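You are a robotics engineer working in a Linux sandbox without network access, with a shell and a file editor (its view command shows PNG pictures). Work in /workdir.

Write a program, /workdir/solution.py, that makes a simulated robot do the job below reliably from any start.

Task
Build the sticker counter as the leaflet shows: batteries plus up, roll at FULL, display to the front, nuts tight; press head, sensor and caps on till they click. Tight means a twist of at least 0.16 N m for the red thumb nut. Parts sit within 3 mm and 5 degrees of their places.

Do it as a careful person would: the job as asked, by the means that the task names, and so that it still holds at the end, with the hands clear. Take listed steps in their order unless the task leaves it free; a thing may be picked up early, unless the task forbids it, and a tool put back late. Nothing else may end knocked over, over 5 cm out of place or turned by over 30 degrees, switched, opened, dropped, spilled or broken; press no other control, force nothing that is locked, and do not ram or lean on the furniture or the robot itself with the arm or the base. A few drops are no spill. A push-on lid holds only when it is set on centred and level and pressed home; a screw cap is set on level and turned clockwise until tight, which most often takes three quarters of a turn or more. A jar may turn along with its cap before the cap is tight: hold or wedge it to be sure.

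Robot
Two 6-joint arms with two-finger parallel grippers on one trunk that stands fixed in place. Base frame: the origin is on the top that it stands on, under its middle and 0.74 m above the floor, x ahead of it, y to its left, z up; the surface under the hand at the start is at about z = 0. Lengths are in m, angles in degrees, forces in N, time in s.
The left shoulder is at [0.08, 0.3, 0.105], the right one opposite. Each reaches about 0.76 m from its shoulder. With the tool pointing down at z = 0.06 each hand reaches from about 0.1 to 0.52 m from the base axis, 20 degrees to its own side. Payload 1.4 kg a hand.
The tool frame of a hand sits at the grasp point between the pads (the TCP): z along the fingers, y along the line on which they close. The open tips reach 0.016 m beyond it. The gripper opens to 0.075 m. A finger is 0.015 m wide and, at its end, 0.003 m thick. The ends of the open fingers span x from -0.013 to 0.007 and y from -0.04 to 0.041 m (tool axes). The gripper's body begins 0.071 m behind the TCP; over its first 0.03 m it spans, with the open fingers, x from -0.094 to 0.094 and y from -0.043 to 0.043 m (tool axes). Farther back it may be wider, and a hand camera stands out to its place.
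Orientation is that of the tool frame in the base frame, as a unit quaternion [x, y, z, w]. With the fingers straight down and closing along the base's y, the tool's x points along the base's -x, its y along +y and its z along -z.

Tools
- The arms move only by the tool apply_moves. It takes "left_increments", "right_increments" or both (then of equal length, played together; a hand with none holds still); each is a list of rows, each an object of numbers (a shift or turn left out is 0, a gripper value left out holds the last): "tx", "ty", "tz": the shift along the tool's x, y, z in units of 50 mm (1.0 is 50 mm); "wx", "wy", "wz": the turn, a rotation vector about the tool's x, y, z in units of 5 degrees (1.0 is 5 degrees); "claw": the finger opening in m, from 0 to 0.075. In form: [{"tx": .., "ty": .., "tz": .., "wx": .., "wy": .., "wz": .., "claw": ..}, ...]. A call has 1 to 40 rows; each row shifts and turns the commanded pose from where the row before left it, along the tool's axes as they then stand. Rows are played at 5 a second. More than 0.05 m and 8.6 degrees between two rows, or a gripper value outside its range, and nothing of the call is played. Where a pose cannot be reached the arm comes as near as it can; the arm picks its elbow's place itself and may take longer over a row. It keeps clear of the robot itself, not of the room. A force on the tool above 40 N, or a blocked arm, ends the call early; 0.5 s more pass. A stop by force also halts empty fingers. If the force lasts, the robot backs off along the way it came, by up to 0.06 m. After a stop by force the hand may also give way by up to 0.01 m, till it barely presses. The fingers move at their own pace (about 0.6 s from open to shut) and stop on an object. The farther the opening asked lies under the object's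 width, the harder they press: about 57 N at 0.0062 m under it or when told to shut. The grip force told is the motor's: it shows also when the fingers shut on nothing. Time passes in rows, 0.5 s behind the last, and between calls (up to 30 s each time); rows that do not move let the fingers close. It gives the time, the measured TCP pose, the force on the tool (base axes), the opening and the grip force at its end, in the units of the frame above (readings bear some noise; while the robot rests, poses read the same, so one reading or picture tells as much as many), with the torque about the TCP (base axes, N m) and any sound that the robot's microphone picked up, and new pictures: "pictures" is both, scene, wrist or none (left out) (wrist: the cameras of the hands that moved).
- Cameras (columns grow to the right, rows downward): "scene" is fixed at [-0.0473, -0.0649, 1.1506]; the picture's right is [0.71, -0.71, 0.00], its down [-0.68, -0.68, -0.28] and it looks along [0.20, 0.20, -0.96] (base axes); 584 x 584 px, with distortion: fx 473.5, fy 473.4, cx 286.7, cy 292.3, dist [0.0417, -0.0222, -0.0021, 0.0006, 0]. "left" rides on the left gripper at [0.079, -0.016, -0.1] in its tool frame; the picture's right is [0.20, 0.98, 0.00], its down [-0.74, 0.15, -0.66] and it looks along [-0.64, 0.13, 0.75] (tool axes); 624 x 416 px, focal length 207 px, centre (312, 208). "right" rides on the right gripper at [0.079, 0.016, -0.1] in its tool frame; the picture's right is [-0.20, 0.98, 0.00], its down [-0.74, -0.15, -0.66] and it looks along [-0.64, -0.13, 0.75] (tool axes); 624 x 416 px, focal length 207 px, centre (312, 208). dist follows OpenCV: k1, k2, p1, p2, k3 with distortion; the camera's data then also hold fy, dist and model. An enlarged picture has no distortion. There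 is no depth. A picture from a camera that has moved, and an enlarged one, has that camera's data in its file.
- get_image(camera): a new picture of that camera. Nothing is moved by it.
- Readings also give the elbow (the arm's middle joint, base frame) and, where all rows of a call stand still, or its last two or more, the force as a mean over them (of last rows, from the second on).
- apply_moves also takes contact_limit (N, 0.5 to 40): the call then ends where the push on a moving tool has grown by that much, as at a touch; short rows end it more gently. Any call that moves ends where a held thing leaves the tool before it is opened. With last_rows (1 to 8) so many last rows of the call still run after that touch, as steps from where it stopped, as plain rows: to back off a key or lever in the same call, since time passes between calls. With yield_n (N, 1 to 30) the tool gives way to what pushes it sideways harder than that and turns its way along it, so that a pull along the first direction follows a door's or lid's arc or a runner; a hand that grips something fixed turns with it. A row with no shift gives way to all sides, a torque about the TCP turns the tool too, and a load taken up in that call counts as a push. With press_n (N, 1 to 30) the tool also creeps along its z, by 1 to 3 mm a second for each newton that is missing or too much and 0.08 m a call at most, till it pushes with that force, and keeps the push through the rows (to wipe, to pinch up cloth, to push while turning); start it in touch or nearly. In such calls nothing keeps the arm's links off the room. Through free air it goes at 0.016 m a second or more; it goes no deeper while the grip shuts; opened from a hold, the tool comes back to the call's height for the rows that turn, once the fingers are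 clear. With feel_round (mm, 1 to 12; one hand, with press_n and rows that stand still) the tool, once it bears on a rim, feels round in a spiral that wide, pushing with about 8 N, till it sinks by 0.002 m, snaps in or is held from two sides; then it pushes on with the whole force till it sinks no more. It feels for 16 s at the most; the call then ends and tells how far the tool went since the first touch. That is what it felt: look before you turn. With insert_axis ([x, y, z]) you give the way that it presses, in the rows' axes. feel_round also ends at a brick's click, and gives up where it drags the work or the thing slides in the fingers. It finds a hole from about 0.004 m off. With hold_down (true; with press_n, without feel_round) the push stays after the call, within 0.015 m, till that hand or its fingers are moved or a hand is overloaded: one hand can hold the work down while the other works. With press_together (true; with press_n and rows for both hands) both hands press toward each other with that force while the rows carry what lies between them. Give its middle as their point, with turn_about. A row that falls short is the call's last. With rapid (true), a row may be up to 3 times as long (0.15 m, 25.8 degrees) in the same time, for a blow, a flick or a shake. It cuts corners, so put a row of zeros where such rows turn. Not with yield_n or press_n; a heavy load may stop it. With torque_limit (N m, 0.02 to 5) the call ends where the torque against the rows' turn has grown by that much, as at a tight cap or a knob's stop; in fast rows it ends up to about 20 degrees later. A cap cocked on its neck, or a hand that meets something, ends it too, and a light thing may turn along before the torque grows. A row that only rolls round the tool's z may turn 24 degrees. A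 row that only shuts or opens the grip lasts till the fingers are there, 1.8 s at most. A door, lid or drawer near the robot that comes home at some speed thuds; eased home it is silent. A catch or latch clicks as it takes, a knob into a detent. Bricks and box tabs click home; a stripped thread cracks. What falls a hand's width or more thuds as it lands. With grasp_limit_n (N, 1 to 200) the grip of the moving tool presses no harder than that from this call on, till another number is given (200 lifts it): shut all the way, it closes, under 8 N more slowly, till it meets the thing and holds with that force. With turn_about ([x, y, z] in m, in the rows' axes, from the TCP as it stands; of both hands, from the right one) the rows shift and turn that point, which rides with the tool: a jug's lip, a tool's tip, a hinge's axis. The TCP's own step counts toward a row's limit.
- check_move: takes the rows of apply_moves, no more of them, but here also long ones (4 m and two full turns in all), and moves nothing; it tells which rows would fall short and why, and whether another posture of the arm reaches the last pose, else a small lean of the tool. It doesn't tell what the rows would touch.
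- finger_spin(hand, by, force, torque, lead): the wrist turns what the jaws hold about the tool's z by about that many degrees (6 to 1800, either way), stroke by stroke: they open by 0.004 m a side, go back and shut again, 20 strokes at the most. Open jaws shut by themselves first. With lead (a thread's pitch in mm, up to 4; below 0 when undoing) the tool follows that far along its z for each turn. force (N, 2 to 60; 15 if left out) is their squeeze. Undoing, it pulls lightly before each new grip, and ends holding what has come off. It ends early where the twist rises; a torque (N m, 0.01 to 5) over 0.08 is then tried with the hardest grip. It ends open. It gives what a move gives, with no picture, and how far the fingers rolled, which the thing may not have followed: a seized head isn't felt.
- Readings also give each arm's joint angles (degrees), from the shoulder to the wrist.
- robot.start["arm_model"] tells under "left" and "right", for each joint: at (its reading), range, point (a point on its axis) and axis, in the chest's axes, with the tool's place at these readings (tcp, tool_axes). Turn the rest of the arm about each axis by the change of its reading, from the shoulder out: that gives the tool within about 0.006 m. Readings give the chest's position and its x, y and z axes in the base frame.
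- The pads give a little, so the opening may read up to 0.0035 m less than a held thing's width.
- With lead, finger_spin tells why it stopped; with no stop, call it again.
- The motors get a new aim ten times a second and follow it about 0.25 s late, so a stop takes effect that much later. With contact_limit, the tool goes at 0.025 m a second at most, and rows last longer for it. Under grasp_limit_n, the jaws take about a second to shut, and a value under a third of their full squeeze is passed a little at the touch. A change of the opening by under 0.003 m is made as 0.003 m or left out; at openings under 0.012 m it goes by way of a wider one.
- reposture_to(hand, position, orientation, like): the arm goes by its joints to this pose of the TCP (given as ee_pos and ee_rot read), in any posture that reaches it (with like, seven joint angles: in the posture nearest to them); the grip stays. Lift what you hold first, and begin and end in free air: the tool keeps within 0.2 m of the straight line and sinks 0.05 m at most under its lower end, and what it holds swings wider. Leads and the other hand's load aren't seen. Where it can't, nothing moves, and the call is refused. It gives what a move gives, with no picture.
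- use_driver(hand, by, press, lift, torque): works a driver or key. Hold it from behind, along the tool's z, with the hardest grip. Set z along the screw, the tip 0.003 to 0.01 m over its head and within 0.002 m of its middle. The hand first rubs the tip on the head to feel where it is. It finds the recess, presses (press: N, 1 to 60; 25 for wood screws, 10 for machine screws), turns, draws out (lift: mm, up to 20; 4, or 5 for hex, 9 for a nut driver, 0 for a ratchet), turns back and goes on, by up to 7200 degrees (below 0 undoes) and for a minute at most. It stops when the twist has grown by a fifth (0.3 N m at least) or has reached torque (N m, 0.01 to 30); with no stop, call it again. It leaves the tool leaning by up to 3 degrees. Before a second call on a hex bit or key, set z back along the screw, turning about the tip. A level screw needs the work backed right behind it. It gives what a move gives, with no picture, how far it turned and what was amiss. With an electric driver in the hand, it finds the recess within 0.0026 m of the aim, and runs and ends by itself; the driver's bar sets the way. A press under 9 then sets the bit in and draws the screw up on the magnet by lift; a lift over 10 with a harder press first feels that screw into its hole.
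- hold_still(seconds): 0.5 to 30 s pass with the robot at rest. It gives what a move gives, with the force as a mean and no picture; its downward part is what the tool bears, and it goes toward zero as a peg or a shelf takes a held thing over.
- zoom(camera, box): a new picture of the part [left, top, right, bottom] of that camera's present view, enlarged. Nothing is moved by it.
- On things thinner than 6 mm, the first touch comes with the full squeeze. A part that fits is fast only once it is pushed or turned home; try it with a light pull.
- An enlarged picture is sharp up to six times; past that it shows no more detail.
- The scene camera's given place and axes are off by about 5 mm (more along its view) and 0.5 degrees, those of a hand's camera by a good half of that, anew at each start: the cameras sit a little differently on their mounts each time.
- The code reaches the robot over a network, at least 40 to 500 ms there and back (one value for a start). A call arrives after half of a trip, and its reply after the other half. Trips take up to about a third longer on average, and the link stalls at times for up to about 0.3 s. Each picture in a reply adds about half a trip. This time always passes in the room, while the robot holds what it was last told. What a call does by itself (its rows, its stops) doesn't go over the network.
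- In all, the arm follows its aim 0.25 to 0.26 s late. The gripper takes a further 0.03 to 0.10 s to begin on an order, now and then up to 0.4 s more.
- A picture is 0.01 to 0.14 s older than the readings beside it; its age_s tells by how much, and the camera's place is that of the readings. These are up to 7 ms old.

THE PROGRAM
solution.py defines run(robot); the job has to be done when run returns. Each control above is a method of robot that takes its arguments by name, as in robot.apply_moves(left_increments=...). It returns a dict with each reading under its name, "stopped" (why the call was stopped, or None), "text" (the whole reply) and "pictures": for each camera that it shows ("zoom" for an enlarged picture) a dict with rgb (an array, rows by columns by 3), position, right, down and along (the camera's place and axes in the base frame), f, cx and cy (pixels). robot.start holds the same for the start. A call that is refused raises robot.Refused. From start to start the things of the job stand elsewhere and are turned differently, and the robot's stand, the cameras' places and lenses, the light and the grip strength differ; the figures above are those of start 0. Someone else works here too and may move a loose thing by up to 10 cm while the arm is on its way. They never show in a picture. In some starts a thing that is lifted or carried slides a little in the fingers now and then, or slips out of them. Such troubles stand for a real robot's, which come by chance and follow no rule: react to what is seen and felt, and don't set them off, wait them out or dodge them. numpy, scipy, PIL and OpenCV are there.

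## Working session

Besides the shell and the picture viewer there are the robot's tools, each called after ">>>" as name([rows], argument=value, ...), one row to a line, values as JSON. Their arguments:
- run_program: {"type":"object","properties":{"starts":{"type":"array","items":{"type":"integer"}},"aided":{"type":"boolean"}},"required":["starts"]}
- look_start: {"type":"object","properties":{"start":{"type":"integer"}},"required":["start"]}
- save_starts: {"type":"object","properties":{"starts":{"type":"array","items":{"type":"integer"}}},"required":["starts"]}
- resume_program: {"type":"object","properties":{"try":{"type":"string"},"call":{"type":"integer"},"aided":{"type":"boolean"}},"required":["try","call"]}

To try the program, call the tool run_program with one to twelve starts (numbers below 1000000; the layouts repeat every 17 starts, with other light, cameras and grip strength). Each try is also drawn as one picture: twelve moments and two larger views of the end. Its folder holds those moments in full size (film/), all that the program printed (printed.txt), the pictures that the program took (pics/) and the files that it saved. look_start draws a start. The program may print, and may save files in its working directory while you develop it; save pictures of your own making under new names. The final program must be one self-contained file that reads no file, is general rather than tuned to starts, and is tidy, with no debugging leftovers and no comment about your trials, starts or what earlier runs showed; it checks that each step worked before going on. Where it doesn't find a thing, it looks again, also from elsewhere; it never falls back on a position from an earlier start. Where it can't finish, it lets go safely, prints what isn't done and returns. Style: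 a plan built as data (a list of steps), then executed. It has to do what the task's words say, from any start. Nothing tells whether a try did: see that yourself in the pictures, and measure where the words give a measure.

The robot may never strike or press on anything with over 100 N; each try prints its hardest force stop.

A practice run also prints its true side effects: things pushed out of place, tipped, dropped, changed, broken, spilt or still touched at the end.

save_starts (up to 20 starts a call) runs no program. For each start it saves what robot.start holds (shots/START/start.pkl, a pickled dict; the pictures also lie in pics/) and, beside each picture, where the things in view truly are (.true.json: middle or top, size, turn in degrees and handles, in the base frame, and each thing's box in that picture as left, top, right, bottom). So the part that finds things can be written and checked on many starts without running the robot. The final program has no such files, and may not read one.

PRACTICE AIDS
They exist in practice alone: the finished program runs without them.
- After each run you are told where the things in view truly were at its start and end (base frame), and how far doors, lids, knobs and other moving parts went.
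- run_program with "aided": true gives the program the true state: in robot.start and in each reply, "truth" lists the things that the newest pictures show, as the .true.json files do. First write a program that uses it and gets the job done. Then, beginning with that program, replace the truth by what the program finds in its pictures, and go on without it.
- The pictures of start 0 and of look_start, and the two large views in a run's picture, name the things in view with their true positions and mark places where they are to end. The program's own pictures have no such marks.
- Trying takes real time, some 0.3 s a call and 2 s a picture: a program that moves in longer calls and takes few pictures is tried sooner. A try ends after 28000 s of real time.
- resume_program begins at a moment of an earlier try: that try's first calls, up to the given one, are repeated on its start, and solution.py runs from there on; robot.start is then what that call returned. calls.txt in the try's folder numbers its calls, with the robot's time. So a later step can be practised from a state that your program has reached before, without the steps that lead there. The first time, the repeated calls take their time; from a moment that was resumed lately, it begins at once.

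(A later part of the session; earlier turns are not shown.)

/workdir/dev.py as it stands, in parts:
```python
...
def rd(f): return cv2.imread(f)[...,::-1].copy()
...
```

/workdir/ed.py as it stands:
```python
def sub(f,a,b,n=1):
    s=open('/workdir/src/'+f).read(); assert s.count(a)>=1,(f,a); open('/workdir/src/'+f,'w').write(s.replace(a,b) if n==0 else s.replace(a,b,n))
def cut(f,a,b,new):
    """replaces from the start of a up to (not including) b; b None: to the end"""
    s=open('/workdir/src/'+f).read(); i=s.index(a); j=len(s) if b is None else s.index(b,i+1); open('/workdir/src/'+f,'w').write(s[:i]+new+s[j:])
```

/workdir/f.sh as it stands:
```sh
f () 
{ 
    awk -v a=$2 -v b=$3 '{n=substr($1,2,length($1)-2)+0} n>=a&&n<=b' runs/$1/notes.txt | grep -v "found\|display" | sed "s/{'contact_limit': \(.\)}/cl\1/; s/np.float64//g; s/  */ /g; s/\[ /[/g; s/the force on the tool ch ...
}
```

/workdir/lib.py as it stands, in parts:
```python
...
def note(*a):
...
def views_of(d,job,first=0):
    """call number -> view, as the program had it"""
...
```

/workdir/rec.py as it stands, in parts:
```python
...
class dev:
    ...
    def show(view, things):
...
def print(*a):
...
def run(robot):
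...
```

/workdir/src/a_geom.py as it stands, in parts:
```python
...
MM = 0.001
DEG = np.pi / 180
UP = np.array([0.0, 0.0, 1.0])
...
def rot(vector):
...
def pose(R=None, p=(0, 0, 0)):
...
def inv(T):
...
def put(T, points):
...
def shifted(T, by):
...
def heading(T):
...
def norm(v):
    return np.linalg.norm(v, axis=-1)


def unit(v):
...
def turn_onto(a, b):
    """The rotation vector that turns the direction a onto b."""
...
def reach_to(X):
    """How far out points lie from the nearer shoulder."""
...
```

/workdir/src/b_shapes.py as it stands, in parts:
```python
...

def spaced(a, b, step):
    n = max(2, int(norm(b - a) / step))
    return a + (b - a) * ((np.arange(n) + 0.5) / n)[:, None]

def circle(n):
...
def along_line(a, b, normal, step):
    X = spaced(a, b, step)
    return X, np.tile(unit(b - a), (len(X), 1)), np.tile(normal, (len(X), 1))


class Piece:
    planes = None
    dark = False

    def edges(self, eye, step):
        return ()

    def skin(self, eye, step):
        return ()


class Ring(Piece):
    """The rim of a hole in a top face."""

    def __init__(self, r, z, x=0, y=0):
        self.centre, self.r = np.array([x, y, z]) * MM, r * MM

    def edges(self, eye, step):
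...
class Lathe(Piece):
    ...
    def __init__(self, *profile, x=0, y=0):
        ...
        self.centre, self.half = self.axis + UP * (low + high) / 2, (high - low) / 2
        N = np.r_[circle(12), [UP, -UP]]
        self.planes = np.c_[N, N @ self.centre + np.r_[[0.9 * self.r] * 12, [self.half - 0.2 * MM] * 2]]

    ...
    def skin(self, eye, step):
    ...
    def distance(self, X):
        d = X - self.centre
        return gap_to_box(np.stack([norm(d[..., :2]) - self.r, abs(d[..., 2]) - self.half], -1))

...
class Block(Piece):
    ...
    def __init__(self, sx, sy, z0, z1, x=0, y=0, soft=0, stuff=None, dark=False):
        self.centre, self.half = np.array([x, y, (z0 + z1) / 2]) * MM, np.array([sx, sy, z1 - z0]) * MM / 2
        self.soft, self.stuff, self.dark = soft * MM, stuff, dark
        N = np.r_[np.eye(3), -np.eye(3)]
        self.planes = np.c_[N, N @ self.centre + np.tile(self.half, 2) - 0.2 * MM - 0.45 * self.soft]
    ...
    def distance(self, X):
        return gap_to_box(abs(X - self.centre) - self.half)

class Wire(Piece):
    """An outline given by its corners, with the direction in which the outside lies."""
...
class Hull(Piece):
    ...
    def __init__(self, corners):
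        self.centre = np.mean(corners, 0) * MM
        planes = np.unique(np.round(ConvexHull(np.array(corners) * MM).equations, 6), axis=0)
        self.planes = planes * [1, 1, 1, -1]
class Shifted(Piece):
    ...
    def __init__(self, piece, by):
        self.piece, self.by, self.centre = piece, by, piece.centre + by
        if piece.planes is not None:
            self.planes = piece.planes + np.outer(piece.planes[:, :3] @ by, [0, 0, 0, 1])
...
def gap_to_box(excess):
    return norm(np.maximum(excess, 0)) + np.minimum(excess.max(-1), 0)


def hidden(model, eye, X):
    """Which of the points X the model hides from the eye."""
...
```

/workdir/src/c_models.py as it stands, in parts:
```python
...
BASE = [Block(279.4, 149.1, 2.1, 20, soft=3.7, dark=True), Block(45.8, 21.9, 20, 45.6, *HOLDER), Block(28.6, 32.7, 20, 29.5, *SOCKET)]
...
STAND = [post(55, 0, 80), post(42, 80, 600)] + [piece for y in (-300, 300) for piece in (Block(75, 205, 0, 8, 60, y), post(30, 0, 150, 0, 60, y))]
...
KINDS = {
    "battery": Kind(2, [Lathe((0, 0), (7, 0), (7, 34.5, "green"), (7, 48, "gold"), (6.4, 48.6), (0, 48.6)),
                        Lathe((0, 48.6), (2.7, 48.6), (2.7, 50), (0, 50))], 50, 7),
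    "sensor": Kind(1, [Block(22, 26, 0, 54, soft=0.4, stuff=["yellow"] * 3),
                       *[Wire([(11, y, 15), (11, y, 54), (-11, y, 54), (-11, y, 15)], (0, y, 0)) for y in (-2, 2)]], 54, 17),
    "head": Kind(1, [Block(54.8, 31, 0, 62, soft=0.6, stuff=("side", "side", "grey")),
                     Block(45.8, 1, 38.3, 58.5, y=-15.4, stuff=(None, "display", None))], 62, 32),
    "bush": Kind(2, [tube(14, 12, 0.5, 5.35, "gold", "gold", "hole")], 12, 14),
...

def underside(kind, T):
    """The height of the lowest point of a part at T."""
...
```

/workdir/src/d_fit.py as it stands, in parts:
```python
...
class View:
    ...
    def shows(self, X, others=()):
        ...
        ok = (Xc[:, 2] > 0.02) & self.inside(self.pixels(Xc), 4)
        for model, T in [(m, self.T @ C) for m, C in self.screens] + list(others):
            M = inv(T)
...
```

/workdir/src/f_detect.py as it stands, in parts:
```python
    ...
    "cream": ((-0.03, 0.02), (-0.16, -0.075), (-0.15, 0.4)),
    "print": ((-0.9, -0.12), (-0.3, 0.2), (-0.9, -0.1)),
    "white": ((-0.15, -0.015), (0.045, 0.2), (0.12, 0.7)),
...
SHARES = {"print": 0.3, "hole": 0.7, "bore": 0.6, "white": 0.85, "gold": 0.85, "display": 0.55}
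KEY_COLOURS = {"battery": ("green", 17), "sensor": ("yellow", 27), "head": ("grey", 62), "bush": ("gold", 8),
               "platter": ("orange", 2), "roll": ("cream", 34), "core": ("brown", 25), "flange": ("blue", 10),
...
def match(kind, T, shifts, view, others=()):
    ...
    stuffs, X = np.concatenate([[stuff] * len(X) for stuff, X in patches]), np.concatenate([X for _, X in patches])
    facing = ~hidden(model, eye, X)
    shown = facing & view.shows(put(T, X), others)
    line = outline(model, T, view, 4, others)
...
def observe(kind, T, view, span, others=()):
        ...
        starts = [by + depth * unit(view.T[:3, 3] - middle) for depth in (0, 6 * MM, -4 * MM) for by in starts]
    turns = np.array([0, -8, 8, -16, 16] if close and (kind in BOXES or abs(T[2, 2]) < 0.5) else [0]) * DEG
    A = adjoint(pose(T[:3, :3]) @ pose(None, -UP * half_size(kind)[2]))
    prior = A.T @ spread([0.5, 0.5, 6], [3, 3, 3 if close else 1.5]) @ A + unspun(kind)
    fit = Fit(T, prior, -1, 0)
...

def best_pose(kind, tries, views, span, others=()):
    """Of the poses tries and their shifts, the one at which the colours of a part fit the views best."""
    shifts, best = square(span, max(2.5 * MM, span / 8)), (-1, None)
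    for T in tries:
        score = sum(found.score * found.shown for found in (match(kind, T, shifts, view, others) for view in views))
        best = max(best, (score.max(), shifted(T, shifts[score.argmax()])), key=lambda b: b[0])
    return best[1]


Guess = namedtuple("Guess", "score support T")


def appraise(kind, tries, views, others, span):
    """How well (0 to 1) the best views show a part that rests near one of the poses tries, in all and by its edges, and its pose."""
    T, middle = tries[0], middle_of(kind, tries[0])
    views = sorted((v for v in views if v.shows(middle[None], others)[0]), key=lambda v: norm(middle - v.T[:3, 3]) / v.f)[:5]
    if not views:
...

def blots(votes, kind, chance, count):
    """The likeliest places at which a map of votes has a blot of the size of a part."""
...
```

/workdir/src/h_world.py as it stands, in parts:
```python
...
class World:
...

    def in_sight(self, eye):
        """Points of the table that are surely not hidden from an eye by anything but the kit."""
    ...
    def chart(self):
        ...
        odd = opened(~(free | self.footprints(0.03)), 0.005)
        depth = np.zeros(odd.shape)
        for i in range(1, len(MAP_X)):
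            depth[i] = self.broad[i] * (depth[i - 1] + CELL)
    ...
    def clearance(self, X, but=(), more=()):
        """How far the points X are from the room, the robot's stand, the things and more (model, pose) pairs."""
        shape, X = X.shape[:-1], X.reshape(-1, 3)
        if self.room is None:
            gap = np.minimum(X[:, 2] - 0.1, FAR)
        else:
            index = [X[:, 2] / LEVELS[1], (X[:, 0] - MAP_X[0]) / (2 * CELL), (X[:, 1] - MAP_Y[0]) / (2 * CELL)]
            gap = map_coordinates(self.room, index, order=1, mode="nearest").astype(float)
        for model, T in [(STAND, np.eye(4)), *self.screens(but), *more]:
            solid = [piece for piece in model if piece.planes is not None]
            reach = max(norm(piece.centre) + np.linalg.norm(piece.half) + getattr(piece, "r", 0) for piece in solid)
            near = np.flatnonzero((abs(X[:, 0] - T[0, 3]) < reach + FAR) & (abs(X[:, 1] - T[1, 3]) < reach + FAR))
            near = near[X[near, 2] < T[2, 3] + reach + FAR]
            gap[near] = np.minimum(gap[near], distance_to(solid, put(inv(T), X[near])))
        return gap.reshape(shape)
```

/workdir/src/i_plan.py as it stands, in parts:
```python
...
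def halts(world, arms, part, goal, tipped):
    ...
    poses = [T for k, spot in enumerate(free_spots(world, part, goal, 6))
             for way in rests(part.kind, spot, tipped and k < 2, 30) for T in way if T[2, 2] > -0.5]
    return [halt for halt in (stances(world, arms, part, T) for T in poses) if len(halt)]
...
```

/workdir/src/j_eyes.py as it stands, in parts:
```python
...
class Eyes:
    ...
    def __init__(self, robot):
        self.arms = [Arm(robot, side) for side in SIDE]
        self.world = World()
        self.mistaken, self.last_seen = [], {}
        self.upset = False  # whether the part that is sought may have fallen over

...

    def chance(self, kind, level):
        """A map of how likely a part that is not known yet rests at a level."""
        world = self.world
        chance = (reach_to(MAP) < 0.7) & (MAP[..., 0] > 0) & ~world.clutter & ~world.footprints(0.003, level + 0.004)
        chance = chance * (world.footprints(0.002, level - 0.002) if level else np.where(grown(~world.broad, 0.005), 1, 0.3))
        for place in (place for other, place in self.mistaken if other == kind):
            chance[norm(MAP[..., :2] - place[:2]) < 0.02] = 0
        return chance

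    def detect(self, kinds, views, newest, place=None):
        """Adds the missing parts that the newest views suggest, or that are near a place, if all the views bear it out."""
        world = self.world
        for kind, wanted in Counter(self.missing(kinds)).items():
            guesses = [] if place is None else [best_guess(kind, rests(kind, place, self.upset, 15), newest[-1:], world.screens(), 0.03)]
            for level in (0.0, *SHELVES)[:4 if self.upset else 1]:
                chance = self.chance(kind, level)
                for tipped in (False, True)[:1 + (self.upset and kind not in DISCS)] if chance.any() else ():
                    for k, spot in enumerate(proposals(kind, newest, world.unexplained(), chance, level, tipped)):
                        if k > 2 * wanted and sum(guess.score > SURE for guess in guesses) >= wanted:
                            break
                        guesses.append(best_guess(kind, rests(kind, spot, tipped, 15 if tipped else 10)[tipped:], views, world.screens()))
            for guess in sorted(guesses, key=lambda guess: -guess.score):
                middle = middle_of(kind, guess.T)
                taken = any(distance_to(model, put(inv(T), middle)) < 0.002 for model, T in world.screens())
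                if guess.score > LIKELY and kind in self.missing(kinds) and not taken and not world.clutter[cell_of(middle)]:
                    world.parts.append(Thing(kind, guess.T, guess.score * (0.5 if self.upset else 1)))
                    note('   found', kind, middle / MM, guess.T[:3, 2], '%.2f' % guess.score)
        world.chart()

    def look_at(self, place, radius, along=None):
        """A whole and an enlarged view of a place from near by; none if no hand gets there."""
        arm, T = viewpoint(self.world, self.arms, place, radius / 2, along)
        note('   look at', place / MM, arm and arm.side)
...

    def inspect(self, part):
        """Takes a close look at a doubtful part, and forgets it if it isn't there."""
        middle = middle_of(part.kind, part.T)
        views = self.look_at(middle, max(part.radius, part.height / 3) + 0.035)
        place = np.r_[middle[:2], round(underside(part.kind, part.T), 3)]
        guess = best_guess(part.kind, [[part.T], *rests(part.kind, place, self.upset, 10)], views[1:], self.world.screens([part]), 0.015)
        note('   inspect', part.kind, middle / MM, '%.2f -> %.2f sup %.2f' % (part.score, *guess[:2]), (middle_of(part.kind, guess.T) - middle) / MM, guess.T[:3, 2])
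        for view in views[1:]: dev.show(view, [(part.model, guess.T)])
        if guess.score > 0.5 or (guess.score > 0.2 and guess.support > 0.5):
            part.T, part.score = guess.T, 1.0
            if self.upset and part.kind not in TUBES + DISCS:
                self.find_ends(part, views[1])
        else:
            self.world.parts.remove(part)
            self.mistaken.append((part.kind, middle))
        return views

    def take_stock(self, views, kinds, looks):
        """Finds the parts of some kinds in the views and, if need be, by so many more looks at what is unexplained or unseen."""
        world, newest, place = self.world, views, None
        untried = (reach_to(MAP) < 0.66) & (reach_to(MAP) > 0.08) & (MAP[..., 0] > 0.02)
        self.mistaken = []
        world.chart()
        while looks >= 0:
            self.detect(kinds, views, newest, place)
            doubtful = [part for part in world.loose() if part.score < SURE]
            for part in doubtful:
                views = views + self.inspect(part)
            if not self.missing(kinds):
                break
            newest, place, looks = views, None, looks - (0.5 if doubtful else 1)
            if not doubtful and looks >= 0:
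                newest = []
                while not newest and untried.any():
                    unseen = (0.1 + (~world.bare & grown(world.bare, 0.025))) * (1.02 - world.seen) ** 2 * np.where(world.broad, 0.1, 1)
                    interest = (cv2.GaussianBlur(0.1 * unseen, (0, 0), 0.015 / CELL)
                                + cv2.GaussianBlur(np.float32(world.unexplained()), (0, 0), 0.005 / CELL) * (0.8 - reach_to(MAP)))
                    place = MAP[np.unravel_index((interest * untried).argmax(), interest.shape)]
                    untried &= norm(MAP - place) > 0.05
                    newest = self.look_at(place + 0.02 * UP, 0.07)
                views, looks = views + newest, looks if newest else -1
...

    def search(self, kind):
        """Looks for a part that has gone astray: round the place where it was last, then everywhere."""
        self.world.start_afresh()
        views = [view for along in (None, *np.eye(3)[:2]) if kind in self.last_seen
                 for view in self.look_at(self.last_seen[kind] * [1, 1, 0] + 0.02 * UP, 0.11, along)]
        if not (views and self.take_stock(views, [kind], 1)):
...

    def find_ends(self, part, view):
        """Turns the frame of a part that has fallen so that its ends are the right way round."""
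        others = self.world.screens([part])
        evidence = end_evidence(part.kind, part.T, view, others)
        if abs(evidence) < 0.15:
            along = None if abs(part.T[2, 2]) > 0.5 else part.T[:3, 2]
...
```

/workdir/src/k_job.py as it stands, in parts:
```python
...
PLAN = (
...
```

View /workdir/v/a.png

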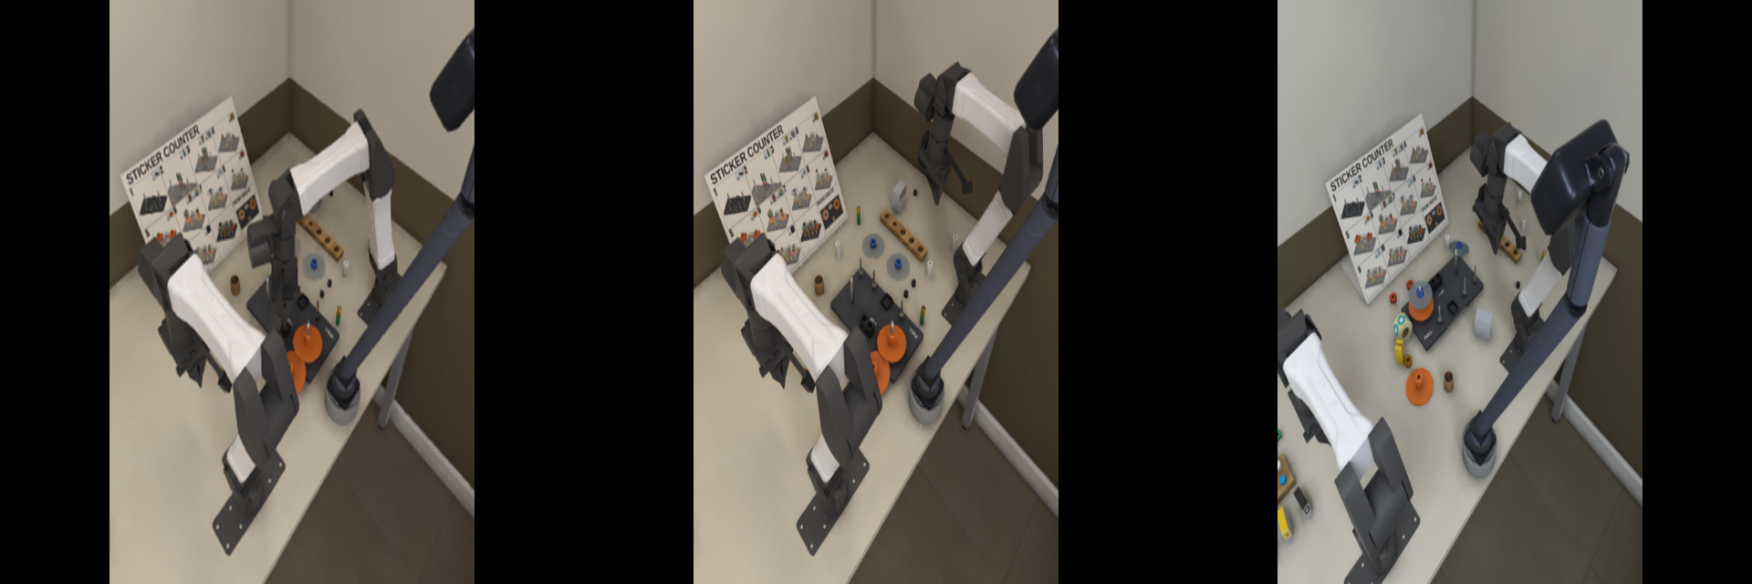

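```bash
cd /workdir && cat > e.py <<'E'
from ed import *
# ---- speed
sub('a_geom.py','''    return np.linalg.norm(v, axis=-1)
''','''    return np.sqrt(np.square(v).sum(-1))
''')
cut('b_shapes.py','''    def edges(self, eye, step):
        E, half''','''    def skin(self, eye, step):
        ticks''','''    def edges(self, eye, step):
        half = self.half - self.soft
        for along, u, v in BOX_EDGES:
            middle = self.centre + half * (u + v)
            a, b = (eye - middle) @ u, (eye - middle) @ v
            faces = int(a > self.soft) + int(b > self.soft)
            if faces == 0 or (faces == 2 and self.soft > 1.2 * MM):
                continue
            n = (b * u - a * v) * np.sign(b - a) / np.hypot(a, b)
            middle = middle + self.soft * (0.7 * (u + v) if faces == 2 else n)
            yield along_line(middle - half * along, middle + half * along, n, step)

''')
sub('b_shapes.py','''

def spaced(a, b, step):''','''
BOX_EDGES = [(E[0], a * E[1], b * E[2]) for E in (np.roll(np.eye(3), -k, 0) for k in range(3)) for a in (-1, 1) for b in (-1, 1)]


def spaced(a, b, step):''')
sub('b_shapes.py','''    return X, np.tile(unit(b - a), (len(X), 1)), np.tile(normal, (len(X), 1))
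''','''    return X, 0 * X + unit(b - a), 0 * X + normal
''')
sub('b_shapes.py','''class Piece:
    planes = None
    dark = False
''','''class Piece:
    planes = None
    dark = False
    reach = 0.0  # how far from the model's origin it hides things
''')
sub('b_shapes.py','''        N = np.r_[circle(12), [UP, -UP]]
''','''        self.reach = np.hypot(norm(self.axis) + self.r, high)
        N = np.r_[circle(12), [UP, -UP]]
''')
sub('b_shapes.py','''        self.soft, self.stuff, self.dark = soft * MM, stuff, dark
''','''        self.soft, self.stuff, self.dark, self.reach = soft * MM, stuff, dark, norm(abs(self.centre) + self.half)
''')
sub('b_shapes.py','''        self.centre = np.mean(corners, 0) * MM
''','''        self.centre, self.reach = np.mean(corners, 0) * MM, norm(corners).max() * MM
''')
sub('b_shapes.py','''        self.piece, self.by, self.centre = piece, by, piece.centre + by
''','''        self.piece, self.by, self.centre, self.reach = piece, by, piece.centre + by, piece.reach + norm(by)
''')
cut('b_shapes.py','def hidden(model',None,'''def reach_of(model):
    return max(piece.reach for piece in model)


def hidden(model, eye, X):
    """Which of the points X the model hides from the eye."""
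    solid = [piece.planes for piece in model if piece.planes is not None]
    if not solid:
        return np.zeros(len(X), bool)
    planes, firsts = np.concatenate(solid), np.cumsum([0] + [len(planes) for planes in solid[:-1]])
    rate = planes[:, :3] @ (X - eye).T
    t = (planes[:, 3] - planes[:, :3] @ eye)[:, None] / np.where(abs(rate) < 1e-12, 1e-12, rate)
    enter, leave = np.maximum.reduceat(np.where(rate < 0, t, 0), firsts), np.minimum.reduceat(np.where(rate < 0, 1, t), firsts)
    return (np.maximum(enter, 0) < np.minimum(leave, 1)).any(0)


def in_the_way(things, eye, X):
    """Those of the things (model, pose) that come near the lines of sight from an eye to the points X."""
    if not len(things) or not len(X):
        return []
    middle, places = X.mean(0), np.array([T[:3, 3] for _, T in things]) - eye
    sight = middle - eye
    gaps = norm(places - (places @ sight / (sight @ sight)).clip(0, 1)[:, None] * sight) - norm(X - middle).max()
    return [thing for thing, gap in zip(things, gaps) if gap < reach_of(thing[0])]
''')
sub('d_fit.py','''        for model, T in [(m, self.T @ C) for m, C in self.screens] + list(others):''','''        for model, T in [(m, self.T @ C) for m, C in self.screens] + in_the_way(others, self.T[:3, 3], X[ok]):''')
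sub('h_world.py','''            solid = [piece for piece in model if piece.planes is not None]
            reach = max(norm(piece.centre) + np.linalg.norm(piece.half) + getattr(piece, "r", 0) for piece in solid)
            near = np.flatnonzero((abs(X[:, 0] - T[0, 3]) < reach + FAR) & (abs(X[:, 1] - T[1, 3]) < reach + FAR))
            near = near[X[near, 2] < T[2, 3] + reach + FAR]
            gap[near] = np.minimum(gap[near], distance_to(solid, put(inv(T), X[near])))
''','''            reach = reach_of(model) + FAR
            near = np.flatnonzero((abs(x - T[0, 3]) < reach) & (abs(y - T[1, 3]) < reach) & (z < T[2, 3] + reach))
            if len(near):
                gap[near] = np.minimum(gap[near], distance_to(model, put(inv(T), X[near])))
''')
sub('h_world.py','''        shape, X = X.shape[:-1], X.reshape(-1, 3)
        if self.room is None:
            gap = np.minimum(X[:, 2] - 0.1, FAR)
        else:
            index = [X[:, 2] / LEVELS[1], (X[:, 0] - MAP_X[0]) / (2 * CELL), (X[:, 1] - MAP_Y[0]) / (2 * CELL)]
''','''        shape, X = X.shape[:-1], X.reshape(-1, 3)
        x, y, z = X.T.copy()
        if self.room is None:
            gap = np.minimum(z - 0.1, FAR)
        else:
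            index = [z / LEVELS[1], (x - MAP_X[0]) / (2 * CELL), (y - MAP_Y[0]) / (2 * CELL)]
''')
E
python3 e.py; cat >> lib.py <<'E'
_state=state
def state(path):
    job=_state(path);w=job.world;w.base.model=BASE;job.__dict__.setdefault('leads',{})
    for p in w.parts: p.model=KINDS[p.kind].model
    return job
E
cat > t.py <<'E'
from lib import *
import cProfile,pstats,time
d='runs/024_start9'
job=state(d+'/state43.pkl');V,log=views_of(d,job,352);w=job.world;w.chart()
w.parts=[p for p in w.parts if p.kind!='head'];job.upset=True;job.mistaken=[]
views=[v for k,v in V.items() if 352<k<364]
for v in views: v.white=table_colour(v,w.screens(),v.arm.white)
w.start_afresh();w.learn([v for v in views if not v.enlarged]);print(len(views))
t=time.time();best_guess('head',rests('head',np.array([.476,-.272,0]),True,15),views,w.screens());print(time.time()-t)
cProfile.run("best_guess('head',rests('head',np.array([.476,-.272,0]),True,15),views,w.screens())",'/tmp/p');pstats.Stats('/tmp/p').sort_stats('tottime').print_stats(10)
job=state('runs/022_start42/state03.pkl');w=job.world;w.chart();step=PLAN[3];part=job.choose(step)
cProfile.run("plan_carry(w,job.arms,part,w.base.T@on_axis(step,step.seat),rise_of(step))",'/tmp/p');pstats.Stats('/tmp/p').sort_stats('tottime').print_stats(10)
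cProfile.run("w.chart();viewpoint(w,job.arms,part.T[:3,3],.02)",'/tmp/p');pstats.Stats('/tmp/p').sort_stats('cumtime').print_stats(10)
E
timeout 570 python3 t.py | grep -v "^$\|Ordered\|reduced" | sed 's#/nix.*site-packages##' | cut -c1-130
```

```text
6
5.69156551361084
Thu Dec 24 18:29:41 2026    /tmp/p
         2264438 function calls (2193807 primitive calls) in 8.973 seconds
   ncalls  tottime  percall  cumtime  percall filename:lineno(function)
   100422    0.974    0.000    0.974    0.000 {method 'reduce' of 'numpy.ufunc' objects}
    12440    0.845    0.000    1.567    0.000 /workdir/src/b_shapes.py:169(hidden)
      488    0.593    0.001    5.862    0.012 /workdir/src/f_detect.py:140(match)
    35228    0.534    0.000    0.544    0.000 /workdir/src/a_geom.py:39(put)
     3563    0.525    0.000    0.525    0.000 {remap}
     9793    0.481    0.000    0.481    0.000 /workdir/src/d_fit.py:16(pixels)
    24880    0.468    0.000    0.468    0.000 {method 'reduceat' of 'numpy.ufunc' objects}
    20376    0.351    0.000    0.849    0.000 /workdir/src/b_shapes.py:105(edges)
     1522    0.261    0.000    0.834    0.001 /workdir/src/f_detect.py:46(in_range)
      189    0.230    0.001    3.023    0.016 /workdir/src/d_fit.py:81(fit_edges)
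   direct 8.3 17 25
   chosen 5.1 right f3 270 27 right f3 270 27 [ 270. -470.    0.] [0. 0. 1.]
Thu Dec 24 18:29:55 2026    /tmp/p
         2119087 function calls (2115013 primitive calls) in 13.385 seconds
   ncalls  tottime  percall  cumtime  percall filename:lineno(function)
    56221    4.918    0.000    4.918    0.000 {method 'reduce' of 'numpy.ufunc' objects}
      299    0.871    0.003    0.871    0.003 {built-in method scipy.ndimage._nd_image.geometric_transform}
      299    0.807    0.003    9.537    0.032 /workdir/src/h_world.py:128(clearance)
    12672    0.576    0.000    2.613    0.000 /workdir/src/a_geom.py:68(norm)
     5056    0.510    0.000    4.823    0.001 /workdir/src/b_shapes.py:82(distance)
     1810    0.374    0.000    2.052    0.001 /workdir/src/b_shapes.py:124(distance)
    22229    0.356    0.000    0.389    0.000 /numpy/_core/shape_base.py:380(stack)
     6866    0.335    0.000    4.463    0.001 /workdir/src/b_shapes.py:161(gap_to_box)
    25754    0.318    0.000    0.466    0.000 /numpy/_core/function_base.py:26(linspace)
    40851    0.307    0.000    0.450    0.000 /numpy/lib/_stride_tricks_impl.py:340(_broadcast_to)
Thu Dec 24 18:29:56 2026    /tmp/p
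         23088 function calls in 0.690 seconds
   ncalls  tottime  percall  cumtime  percall filename:lineno(function)
        1    0.000    0.000    0.690    0.690 {built-in method builtins.exec}
        1    0.000    0.000    0.690    0.690 <string>:1(<module>)
        1    0.133    0.133    0.474    0.474 /workdir/src/h_world.py:104(chart)
       53    0.001    0.000    0.272    0.005 /workdir/src/h_world.py:31(distance_to)
        2    0.078    0.039    0.246    0.123 /workdir/src/h_world.py:73(footprints)
        1    0.012    0.012    0.216    0.216 /workdir/src/i_plan.py:243(viewpoint)
      533    0.209    0.000    0.209    0.000 {method 'reduce' of 'numpy.ufunc' objects}
      113    0.022    0.000    0.204    0.002 /workdir/src/b_shapes.py:82(distance)
      140    0.013    0.000    0.166    0.001 /workdir/src/b_shapes.py:161(gap_to_box)
        2    0.011    0.005    0.149    0.074 /workdir/src/h_world.py:128(clearance)
```

```bash
cd /workdir && cat > t.py <<'E'
from lib import *
ims=[]
for s,k in ((0,162),(0,164),(0,317),(0,143),(3,156),(3,225),(5,472),(3,153)):
    f=sorted(glob.glob('runs/024_start%d/s%04d*'%(s,k)))
    im=cv2.resize(rd(f[0]),(468,312)) if f else np.zeros((312,468,3),np.uint8);cv2.putText(im,'%d:%d'%(s,k),(5,20),0,.6,(255,0,0),2);ims.append(im)
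cv2.imwrite('v/a.png',np.vstack([np.hstack(ims[i:i+4]) for i in (0,4)])[...,::-1])
E
python3 t.py; . f.sh; f 024_start0 163 168; f 024_start0 168 200 | grep "inspect\|hover\|gripped\|chosen"
```

```text
[164] hover 0 sup 0.71 [1.2 8.2 13.2] [-0.1 0.3 -0. ]
[167] settled 1 [0.2 -0.1 -1.5] bias [0.2 -0.4 -0.2]
[168] gripped 0 F [1. 0.4 -0.1]
[168] PRINT cap 1: the fingers missed the cap
[168] SETBACK the fingers missed the cap []
[168] state 33 cpu 291 mem 290
[168] gripped 0 F [1. 0.4 -0.1]
[185] inspect cap [147.4 -185.9 7.5] 0.45 -> 0.99 sup 0.85 [-4. 12.1 -1.5] [0. 0. 1.]
[185] chosen 2.8 left f0 -60 0 left f0 60 0 [281.8 181.6 70. ] [0. 0. 1.]
[188] hover 0 sup 0.69 [-0. -2.2 4.7] [-0.7 0.2 0. ]
[197] gripped 13.8 F [0.4 -1. 0.9]
```

View /workdir/v/a.png

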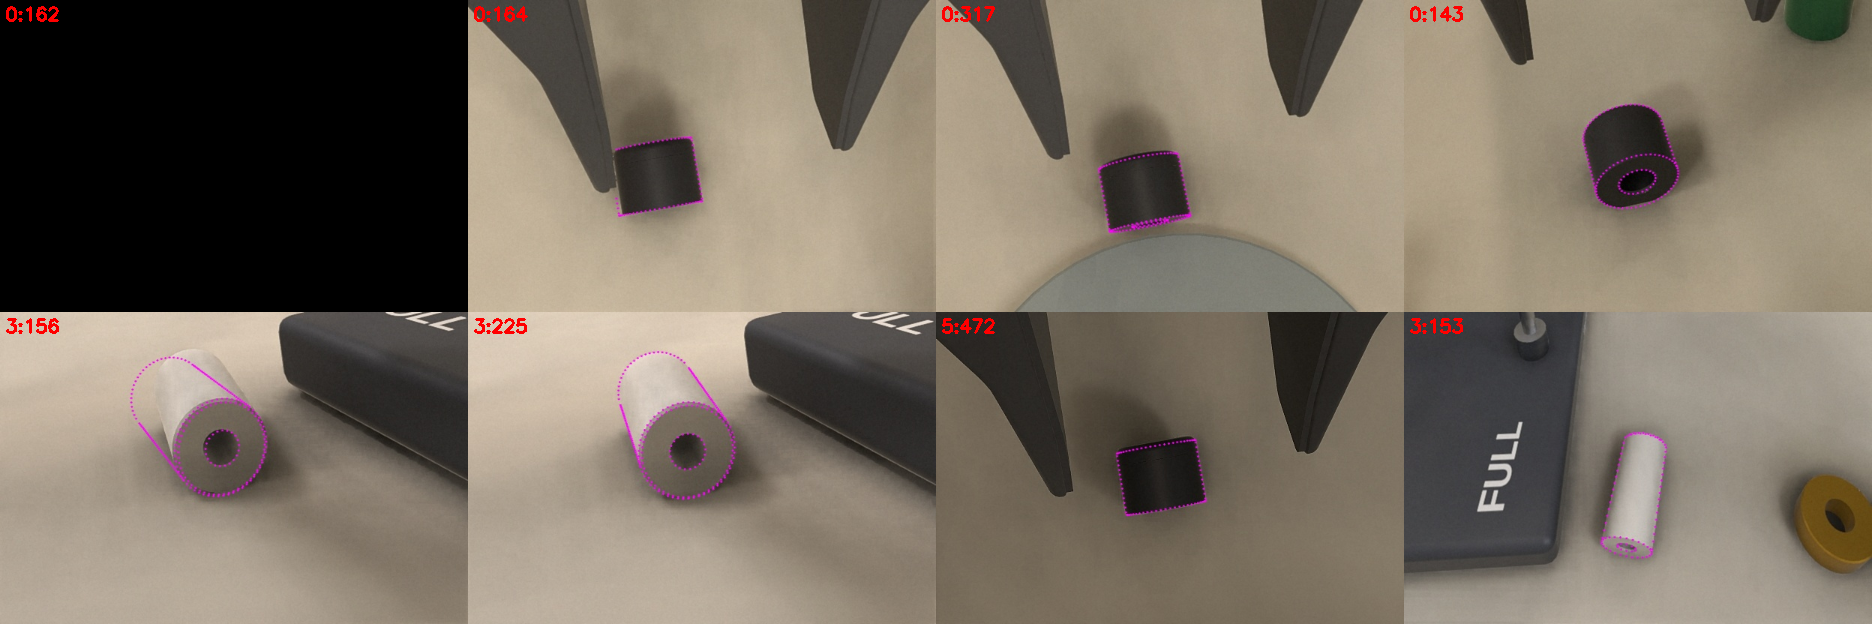

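```bash
cd /workdir && cat > e.py <<'E'
from ed import *
sub('a_geom.py','np.sqrt(np.square(v).sum(-1))','np.sqrt(np.einsum("...i,...i", v, v))')
sub('b_shapes.py','''gap_to_box(np.stack([norm(d[..., :2]) - self.r, abs(d[..., 2]) - self.half], -1))''','''gap_to_box([norm(d[..., :2]) - self.r, abs(d[..., 2]) - self.half])''')
sub('b_shapes.py','''gap_to_box(abs(X - self.centre) - self.half)''','''gap_to_box([abs(X[..., k] - self.centre[k]) - self.half[k] for k in range(3)])''')
sub('b_shapes.py','''    return norm(np.maximum(excess, 0)) + np.minimum(excess.max(-1), 0)''','''    return np.sqrt(sum(np.maximum(e, 0) ** 2 for e in excess)) + np.minimum(np.max(excess, 0), 0)''')
# ---- models
sub('c_models.py','''y=-15.4, stuff=(None, "display", None))], 62, 32),''','''y=-15.4, stuff=(None, "display", None)),
                     Wire([(24.4, 12.5, 0), (24.4, -12.5, 0), (-24.4, -12.5, 0), (-24.4, 12.5, 0), (24.4, 12.5, 0)], UP)], 62, 32),''')
cut('c_models.py','def underside(',None,'''def extent(kind, T, direction):
    """How far a part at T reaches from its middle in a direction."""
    reach = abs(direction @ T[:3, :3]) * half_size(kind)
    return reach.sum() if kind in BOXES else norm(reach[:2]) + reach[2]


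def underside(kind, T):
    """The height of the lowest point of a part at T."""
    return middle_of(kind, T)[2] - extent(kind, T, UP)


def propped(kind, T):
    """Whether a part is a disc that leans on something."""
    return kind in DISCS and T[2, 2] < 0.995


def resting(kind, R, place):
    """The pose of a part in the attitude R with its middle over a place and its lowest point on that level."""
    return pose(R, place + extent(kind, pose(R), UP) * UP - half_size(kind)[2] * R[:, 2])


def settled(kind, T, place):
    """The pose that a part falls into from the attitude T, with its middle over a place."""
    half, up = half_size(kind), T[2, :3]
    faces = np.diag(np.sign(up)) if kind in BOXES else np.array([unit(up * [1, 1, 0])] * 2 + [UP * np.sign(up[2])])
    return resting(kind, rot(turn_onto(T[:3, :3] @ faces[(faces @ up / half).argmax()], UP)) @ T[:3, :3], place)


def rests(kind, place, step, falls=0):
    """For standing over a place and for so many ways to have fallen there: the poses, step degrees apart in heading."""
    turns = [(0, 90, 0), (180, 0, 0)][:1 if kind in TUBES else 2]
    turns = {"platter": [(0, 15, 0)], "flange": [(0, 15, 0)], "sensor": [(90, 0, 0), *turns],
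             "head": [(90, 0, 0), *turns, (-90, 0, 0), (0, -90, 0)]}.get(kind, turns)
    return [[resting(kind, rot(UP * yaw * DEG) @ R, place) for yaw in range(0, 360 if kind in BOXES or abs(R[2, 2]) < 0.99 else 1, step)]
            for R in (rot(np.multiply(turn, DEG)) for turn in [(0, 0, 0), *turns[:falls]])]
''')
# ---- detection
sub('f_detect.py','''    "print":''','''    "paper": ((-0.03, 0.07), (-0.35, -0.075), (-0.9, 0.4)),
    "print":''')
sub('f_detect.py','''KEY_COLOURS =''','''# What stuffs look like on a fallen part: where they face up, and elsewhere.
FALLEN = {"white": ("white", "shade"), "shade": ("white", "shade"), "grey": ("grey", "side"), "side": ("grey", "side"),
          "cream": ("paper", "paper")}
KEY_COLOURS =''')
sub('f_detect.py','''    facing = ~hidden(model, eye, X)
''','''    if T[2, 2] < 0.5:
        top = (X @ T[2, :3] > (X @ T[2, :3]).max() - 1.5 * MM) & (T[2, 2] > -0.5)
        stuffs = np.array([FALLEN.get(stuff, (stuff, stuff))[1 - lit] for stuff, lit in zip(stuffs, top)])
    facing = ~hidden(model, eye, X)
''')
sub('f_detect.py','''    turns = np.array([0, -8, 8''','''    turns = np.array([0, -8, 8''')
sub('f_detect.py','''    prior = A.T @ spread([0.5, 0.5, 6], [3, 3, 3 if close else 1.5]) @ A + unspun(kind)''','''    tilt = 6 if propped(kind, T) else 0.5
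    prior = A.T @ spread([tilt, tilt, 6], [3, 3, 3 if close else 1.5]) @ A + unspun(kind)''')
cut('f_detect.py','def best_pose(','Guess = ','''def best_pose(kind, tries, views, span, others=()):
    """Of the poses tries and their shifts, the one at which the colours of a part fit the views best, and how well (0 to 1)."""
    shifts = square(span, max(2.5 * MM, KINDS[kind].radius / 8 * MM, span / 8))

    def fit(T):
        found = [match(kind, T, shifts, view, others) for view in views]
        score = sum(f.score * f.shown for f in found)
        return score.max(), score.max() / (sum(f.shown for f in found) + 0.01), shifted(T, shifts[score.argmax()])

    fits = {k: fit(tries[k]) for k in range(0, len(tries), 3)}
    for k in sorted(fits, key=lambda k: -fits[k][0])[:2 * (len(tries) > 1)]:
        fits.update({k + by: fit(tries[(k + by) % len(tries)]) for by in (-1, 1)})
    return max(fits.values(), key=lambda f: f[0])[1:]


''')
cut('f_detect.py','def appraise(','def blots(','''def appraise(kind, ways, views, others, span=0.008):
    """How well (0 to 1) the best views show a part that rests in one of some ways, in all and by its edges, and its pose."""
    best, middle = Guess(0.0, 0.0, ways[0][0]), middle_of(kind, ways[0][0])
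    views = sorted((v for v in views if v.shows(middle[None], others)[0]), key=lambda v: norm(middle - v.T[:3, 3]) / v.f)[:5]
    if not views:
        return best
    starts = [(1, ways[0][0])]
    if sum(map(len, ways)) > 1:
        starts = sorted((best_pose(kind, tries, views[:3], max(span, 0.016), others) for tries in ways), key=lambda s: -s[0])
        span = 0.008
    for colour, T in starts:
        if colour < max(0.2, 0.6 * starts[0][0]):
            break
        seen = [observe(kind, T, view, max(span, 0.3 * KINDS[kind].radius * MM), others) for view in views]
        weights = np.array([s.weight * s.score for s in seen]) + 1e-9
        middle = weights**2 @ [middle_of(kind, s.fit.T) for s in seen] / (weights**2).sum()
        fit, place = seen[weights.argmax()].fit, np.r_[middle[:2], round(underside(kind, T), 3)]
        guess = Guess(weights.sum() / (sum(s.weight for s in seen) + 0.03) * (0.9 if propped(kind, T) else 1), fit.support,
                      resting(kind, fit.T[:3, :3], place) if propped(kind, T) else settled(kind, fit.T, place))
        best = max(best, guess, key=lambda guess: guess.score)
    return best


''')
# ---- world
sub('h_world.py','''        depth = np.zeros(odd.shape)
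''','''        depth = np.ones(odd.shape) * self.broad
''')
sub('h_world.py','''    def in_sight(self, eye):''','''    def admits(self, kind, T):
        """Whether a part can rest at T: on something, in nothing, and not where a fitted one of its kind is seen."""
        middle, level = middle_of(kind, T), underside(kind, T)
        under = np.r_[middle[:2], level - 0.002] + circle(8) * 0.005
        borne = level < 0.01 or (np.min([distance_to(model, put(inv(P), under)) for model, P in self.screens()], 0) < 0.003).all()
        room = min(distance_to(model, put(inv(P), middle)) for model, P in [(STAND, np.eye(4)), *self.screens()])
        twin = any(part.kind == kind and part.seat is not None and norm(middle_of(kind, part.T) - middle) < part.radius + 0.02
                   for part in self.parts)
        return borne and room > 0.002 and not twin and not self.clutter[cell_of(middle)]

    def in_sight(self, eye):''')
sub('i_plan.py','''             for way in rests(part.kind, spot, tipped and k < 2, 30) for T in way if T[2, 2] > -0.5]''',
'''             for way in rests(part.kind, spot, 30, 5 * (tipped and k < 2 and part.kind not in DISCS)) for T in way if T[2, 2] > -0.5]''')
# ---- eyes
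sub('j_eyes.py','''        self.mistaken, self.last_seen = [], {}
''','''        self.leads, self.mistaken, self.last_seen = {}, [], {}
''')
cut('j_eyes.py','    def chance(self','    def look_at(','''    def chance(self, kind, level):
        """A map of how likely a part that is not known yet rests at a level."""
        world = self.world
        chance = (reach_to(MAP) < 0.7) & (MAP[..., 0] > 0) & ~world.clutter & ~world.footprints(0.003, level + 0.004)
        return chance * (opened(world.footprints(0.002, level - 0.002), 0.012) if level
                         else np.where(grown(~world.broad, 0.005), 1, 0.3))

    def detect(self, kinds, views, newest, place=None):
        """Adds the missing parts that the newest views suggest, or that are near a place, if all the views bear it out."""
        world, falls = self.world, 3 * self.upset
        chances = {}
        for kind, wanted in Counter(self.missing(kinds)).items():
            guesses = self.leads.pop(kind, [])
            if place is not None:
                guesses.append(appraise(kind, rests(kind, place, 10, falls), newest[-1:], world.screens(), 0.03))
            for level in (0.0, *SHELVES)[:4 if self.upset else 1]:
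                chance = self.chance(kind, level)
                for tipped in (False, True)[:1 + self.upset] if chance.any() else ():
                    for k, spot in enumerate(proposals(kind, newest, world.unexplained(), chance, level, tipped)):
                        if k > 2 * wanted and sum(guess.score > SURE for guess in guesses) >= wanted:
                            break
                        guesses.append(appraise(kind, rests(kind, spot, 10, falls * tipped)[tipped:], views, world.screens()))
            for guess in sorted((guess for guess in guesses if guess.score > LIKELY), key=lambda guess: -guess.score):
                middle = middle_of(kind, guess.T)
                if kind not in self.missing(kinds):
                    self.leads.setdefault(kind, []).append(guess)
                elif world.admits(kind, guess.T) and not any(kind == k and norm(middle - p) < 0.018 for k, p in self.mistaken):
                    world.parts.append(Thing(kind, guess.T, guess.score * (0.5 if self.upset else 1)))
                    note('   found', kind, middle / MM, guess.T[:3, 2], '%.2f' % guess.score)
        world.chart()

''')
sub('j_eyes.py','''        chances = {}
''','')
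sub('j_eyes.py','def chance(self, kind, level)','def chance(self, level)')
sub('j_eyes.py','self.chance(kind, level)','self.chance(level)')
cut('j_eyes.py','    def inspect(self','    def search(self','''    def inspect(self, part):
        """Takes a close look at a doubtful part, at a fallen one from two sides, and forgets it if it isn't there."""
        world, kind, middle = self.world, part.kind, middle_of(part.kind, part.T)
        views, T, along = [], part.T, None
        for _ in range(1 + self.upset):
            views += self.look_at(middle_of(kind, T), max(part.radius, part.height / 3) + 0.035, along)
            place = np.r_[middle_of(kind, T)[:2], round(underside(kind, T), 3)]
            score, support, T = appraise(kind, [[T], *rests(kind, place, 10, 5 * self.upset)], views[1::2], world.screens([part]), 0.015)
            note('   inspect', kind, middle / MM, '%.2f -> %.2f sup %.2f' % (part.score, score, support), (middle_of(kind, T) - middle) / MM, T[:3, 2])
            for view in views[-1:]: dev.show(view, [(part.model, T)])
            there = (score > 0.4 and support > 0.5) if self.upset else (score > 0.5 or (score > 0.2 and support > 0.5))
            if not there:
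                break
            along = unit(np.cross(UP, middle - views[0].T[:3, 3]))
        world.parts.remove(part)
        if there and world.admits(kind, T):
            part.T, part.score = T, 1.0
            world.parts.append(part)
            if self.upset and kind not in TUBES + DISCS:
                self.find_ends(part, views[1::2])
        else:
            self.mistaken.append((kind, middle))
        return views

    def take_stock(self, views, kinds, looks):
        """Finds the parts of some kinds in the views and, if need be, by so many more looks at what is unexplained or unseen."""
        world, newest, place = self.world, views, None
        untried = (reach_to(MAP) < 0.66) & (reach_to(MAP) > 0.08) & (MAP[..., 0] > 0.05)
        self.leads = {}
        world.chart()
        while looks >= 0:
            self.detect(kinds, views, newest, place)
            doubtful = [part for part in world.loose() if part.score < SURE]
            newest, place, looks = [view for part in doubtful for view in self.inspect(part)], None, looks - (0.5 if doubtful else 1)
            views = views + newest
            if not self.missing(kinds):
                break
            if not doubtful and looks >= 0:
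                while not newest and untried.any():
                    unseen = (0.1 + (~world.bare & grown(world.bare, 0.025))) * (1.02 - world.seen) ** 2 * np.where(world.broad, 0.1, 1)
                    interest = (cv2.GaussianBlur(0.1 * unseen, (0, 0), 0.015 / CELL)
                                + cv2.GaussianBlur(np.float32(world.unexplained()), (0, 0), 0.005 / CELL) * (0.8 - reach_to(MAP)))
                    place = MAP[np.unravel_index((interest * untried).argmax(), interest.shape)]
                    untried &= norm(MAP - place) > 0.05
                    newest = self.look_at(place + 0.02 * UP, 0.07)
                views, looks = views + newest, looks if newest else -1
        world.chart()
        world.confirm()
        for head in world.loose("head") if "head" in kinds else ():
            self.find_display(head, views)
        return not self.missing(kinds)

''')
sub('j_eyes.py','''        self.world.start_afresh()
        views = [view''','''        self.world.start_afresh()
        self.mistaken = []
        views = [view''')
sub('j_eyes.py','''        self.world = World()
        self.find_mounts()''','''        self.world, self.mistaken = World(), []
        self.find_mounts()''')
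sub('j_eyes.py','''    def find_ends(self, part, view):''','''    def find_ends(self, part, views):''')
sub('j_eyes.py','''        evidence = end_evidence(part.kind, part.T, view, others)
        if abs''','''        evidence = sum(end_evidence(part.kind, part.T, view, others) for view in views)
        if abs''')
E
python3 e.py; grep -n "best_guess\|rests(" src/*.py | cut -c1-140
```

```text
src/c_models.py:135:def rests(kind, place, step, falls=0):
src/i_plan.py:186:             for way in rests(part.kind, spot, 30, 5 * (tipped and k < 2 and part.kind not in DISCS)) for T in way if T[2,
src/j_eyes.py:142:                guesses.append(appraise(kind, rests(kind, place, 10, falls), newest[-1:], world.screens(), 0.03))
src/j_eyes.py:149:                        guesses.append(appraise(kind, rests(kind, spot, 10, falls * tipped)[tipped:], views, world.screens
src/j_eyes.py:177:            score, support, T = appraise(kind, [[T], *rests(kind, place, 10, 5 * self.upset)], views[1::2], world.screens(
```

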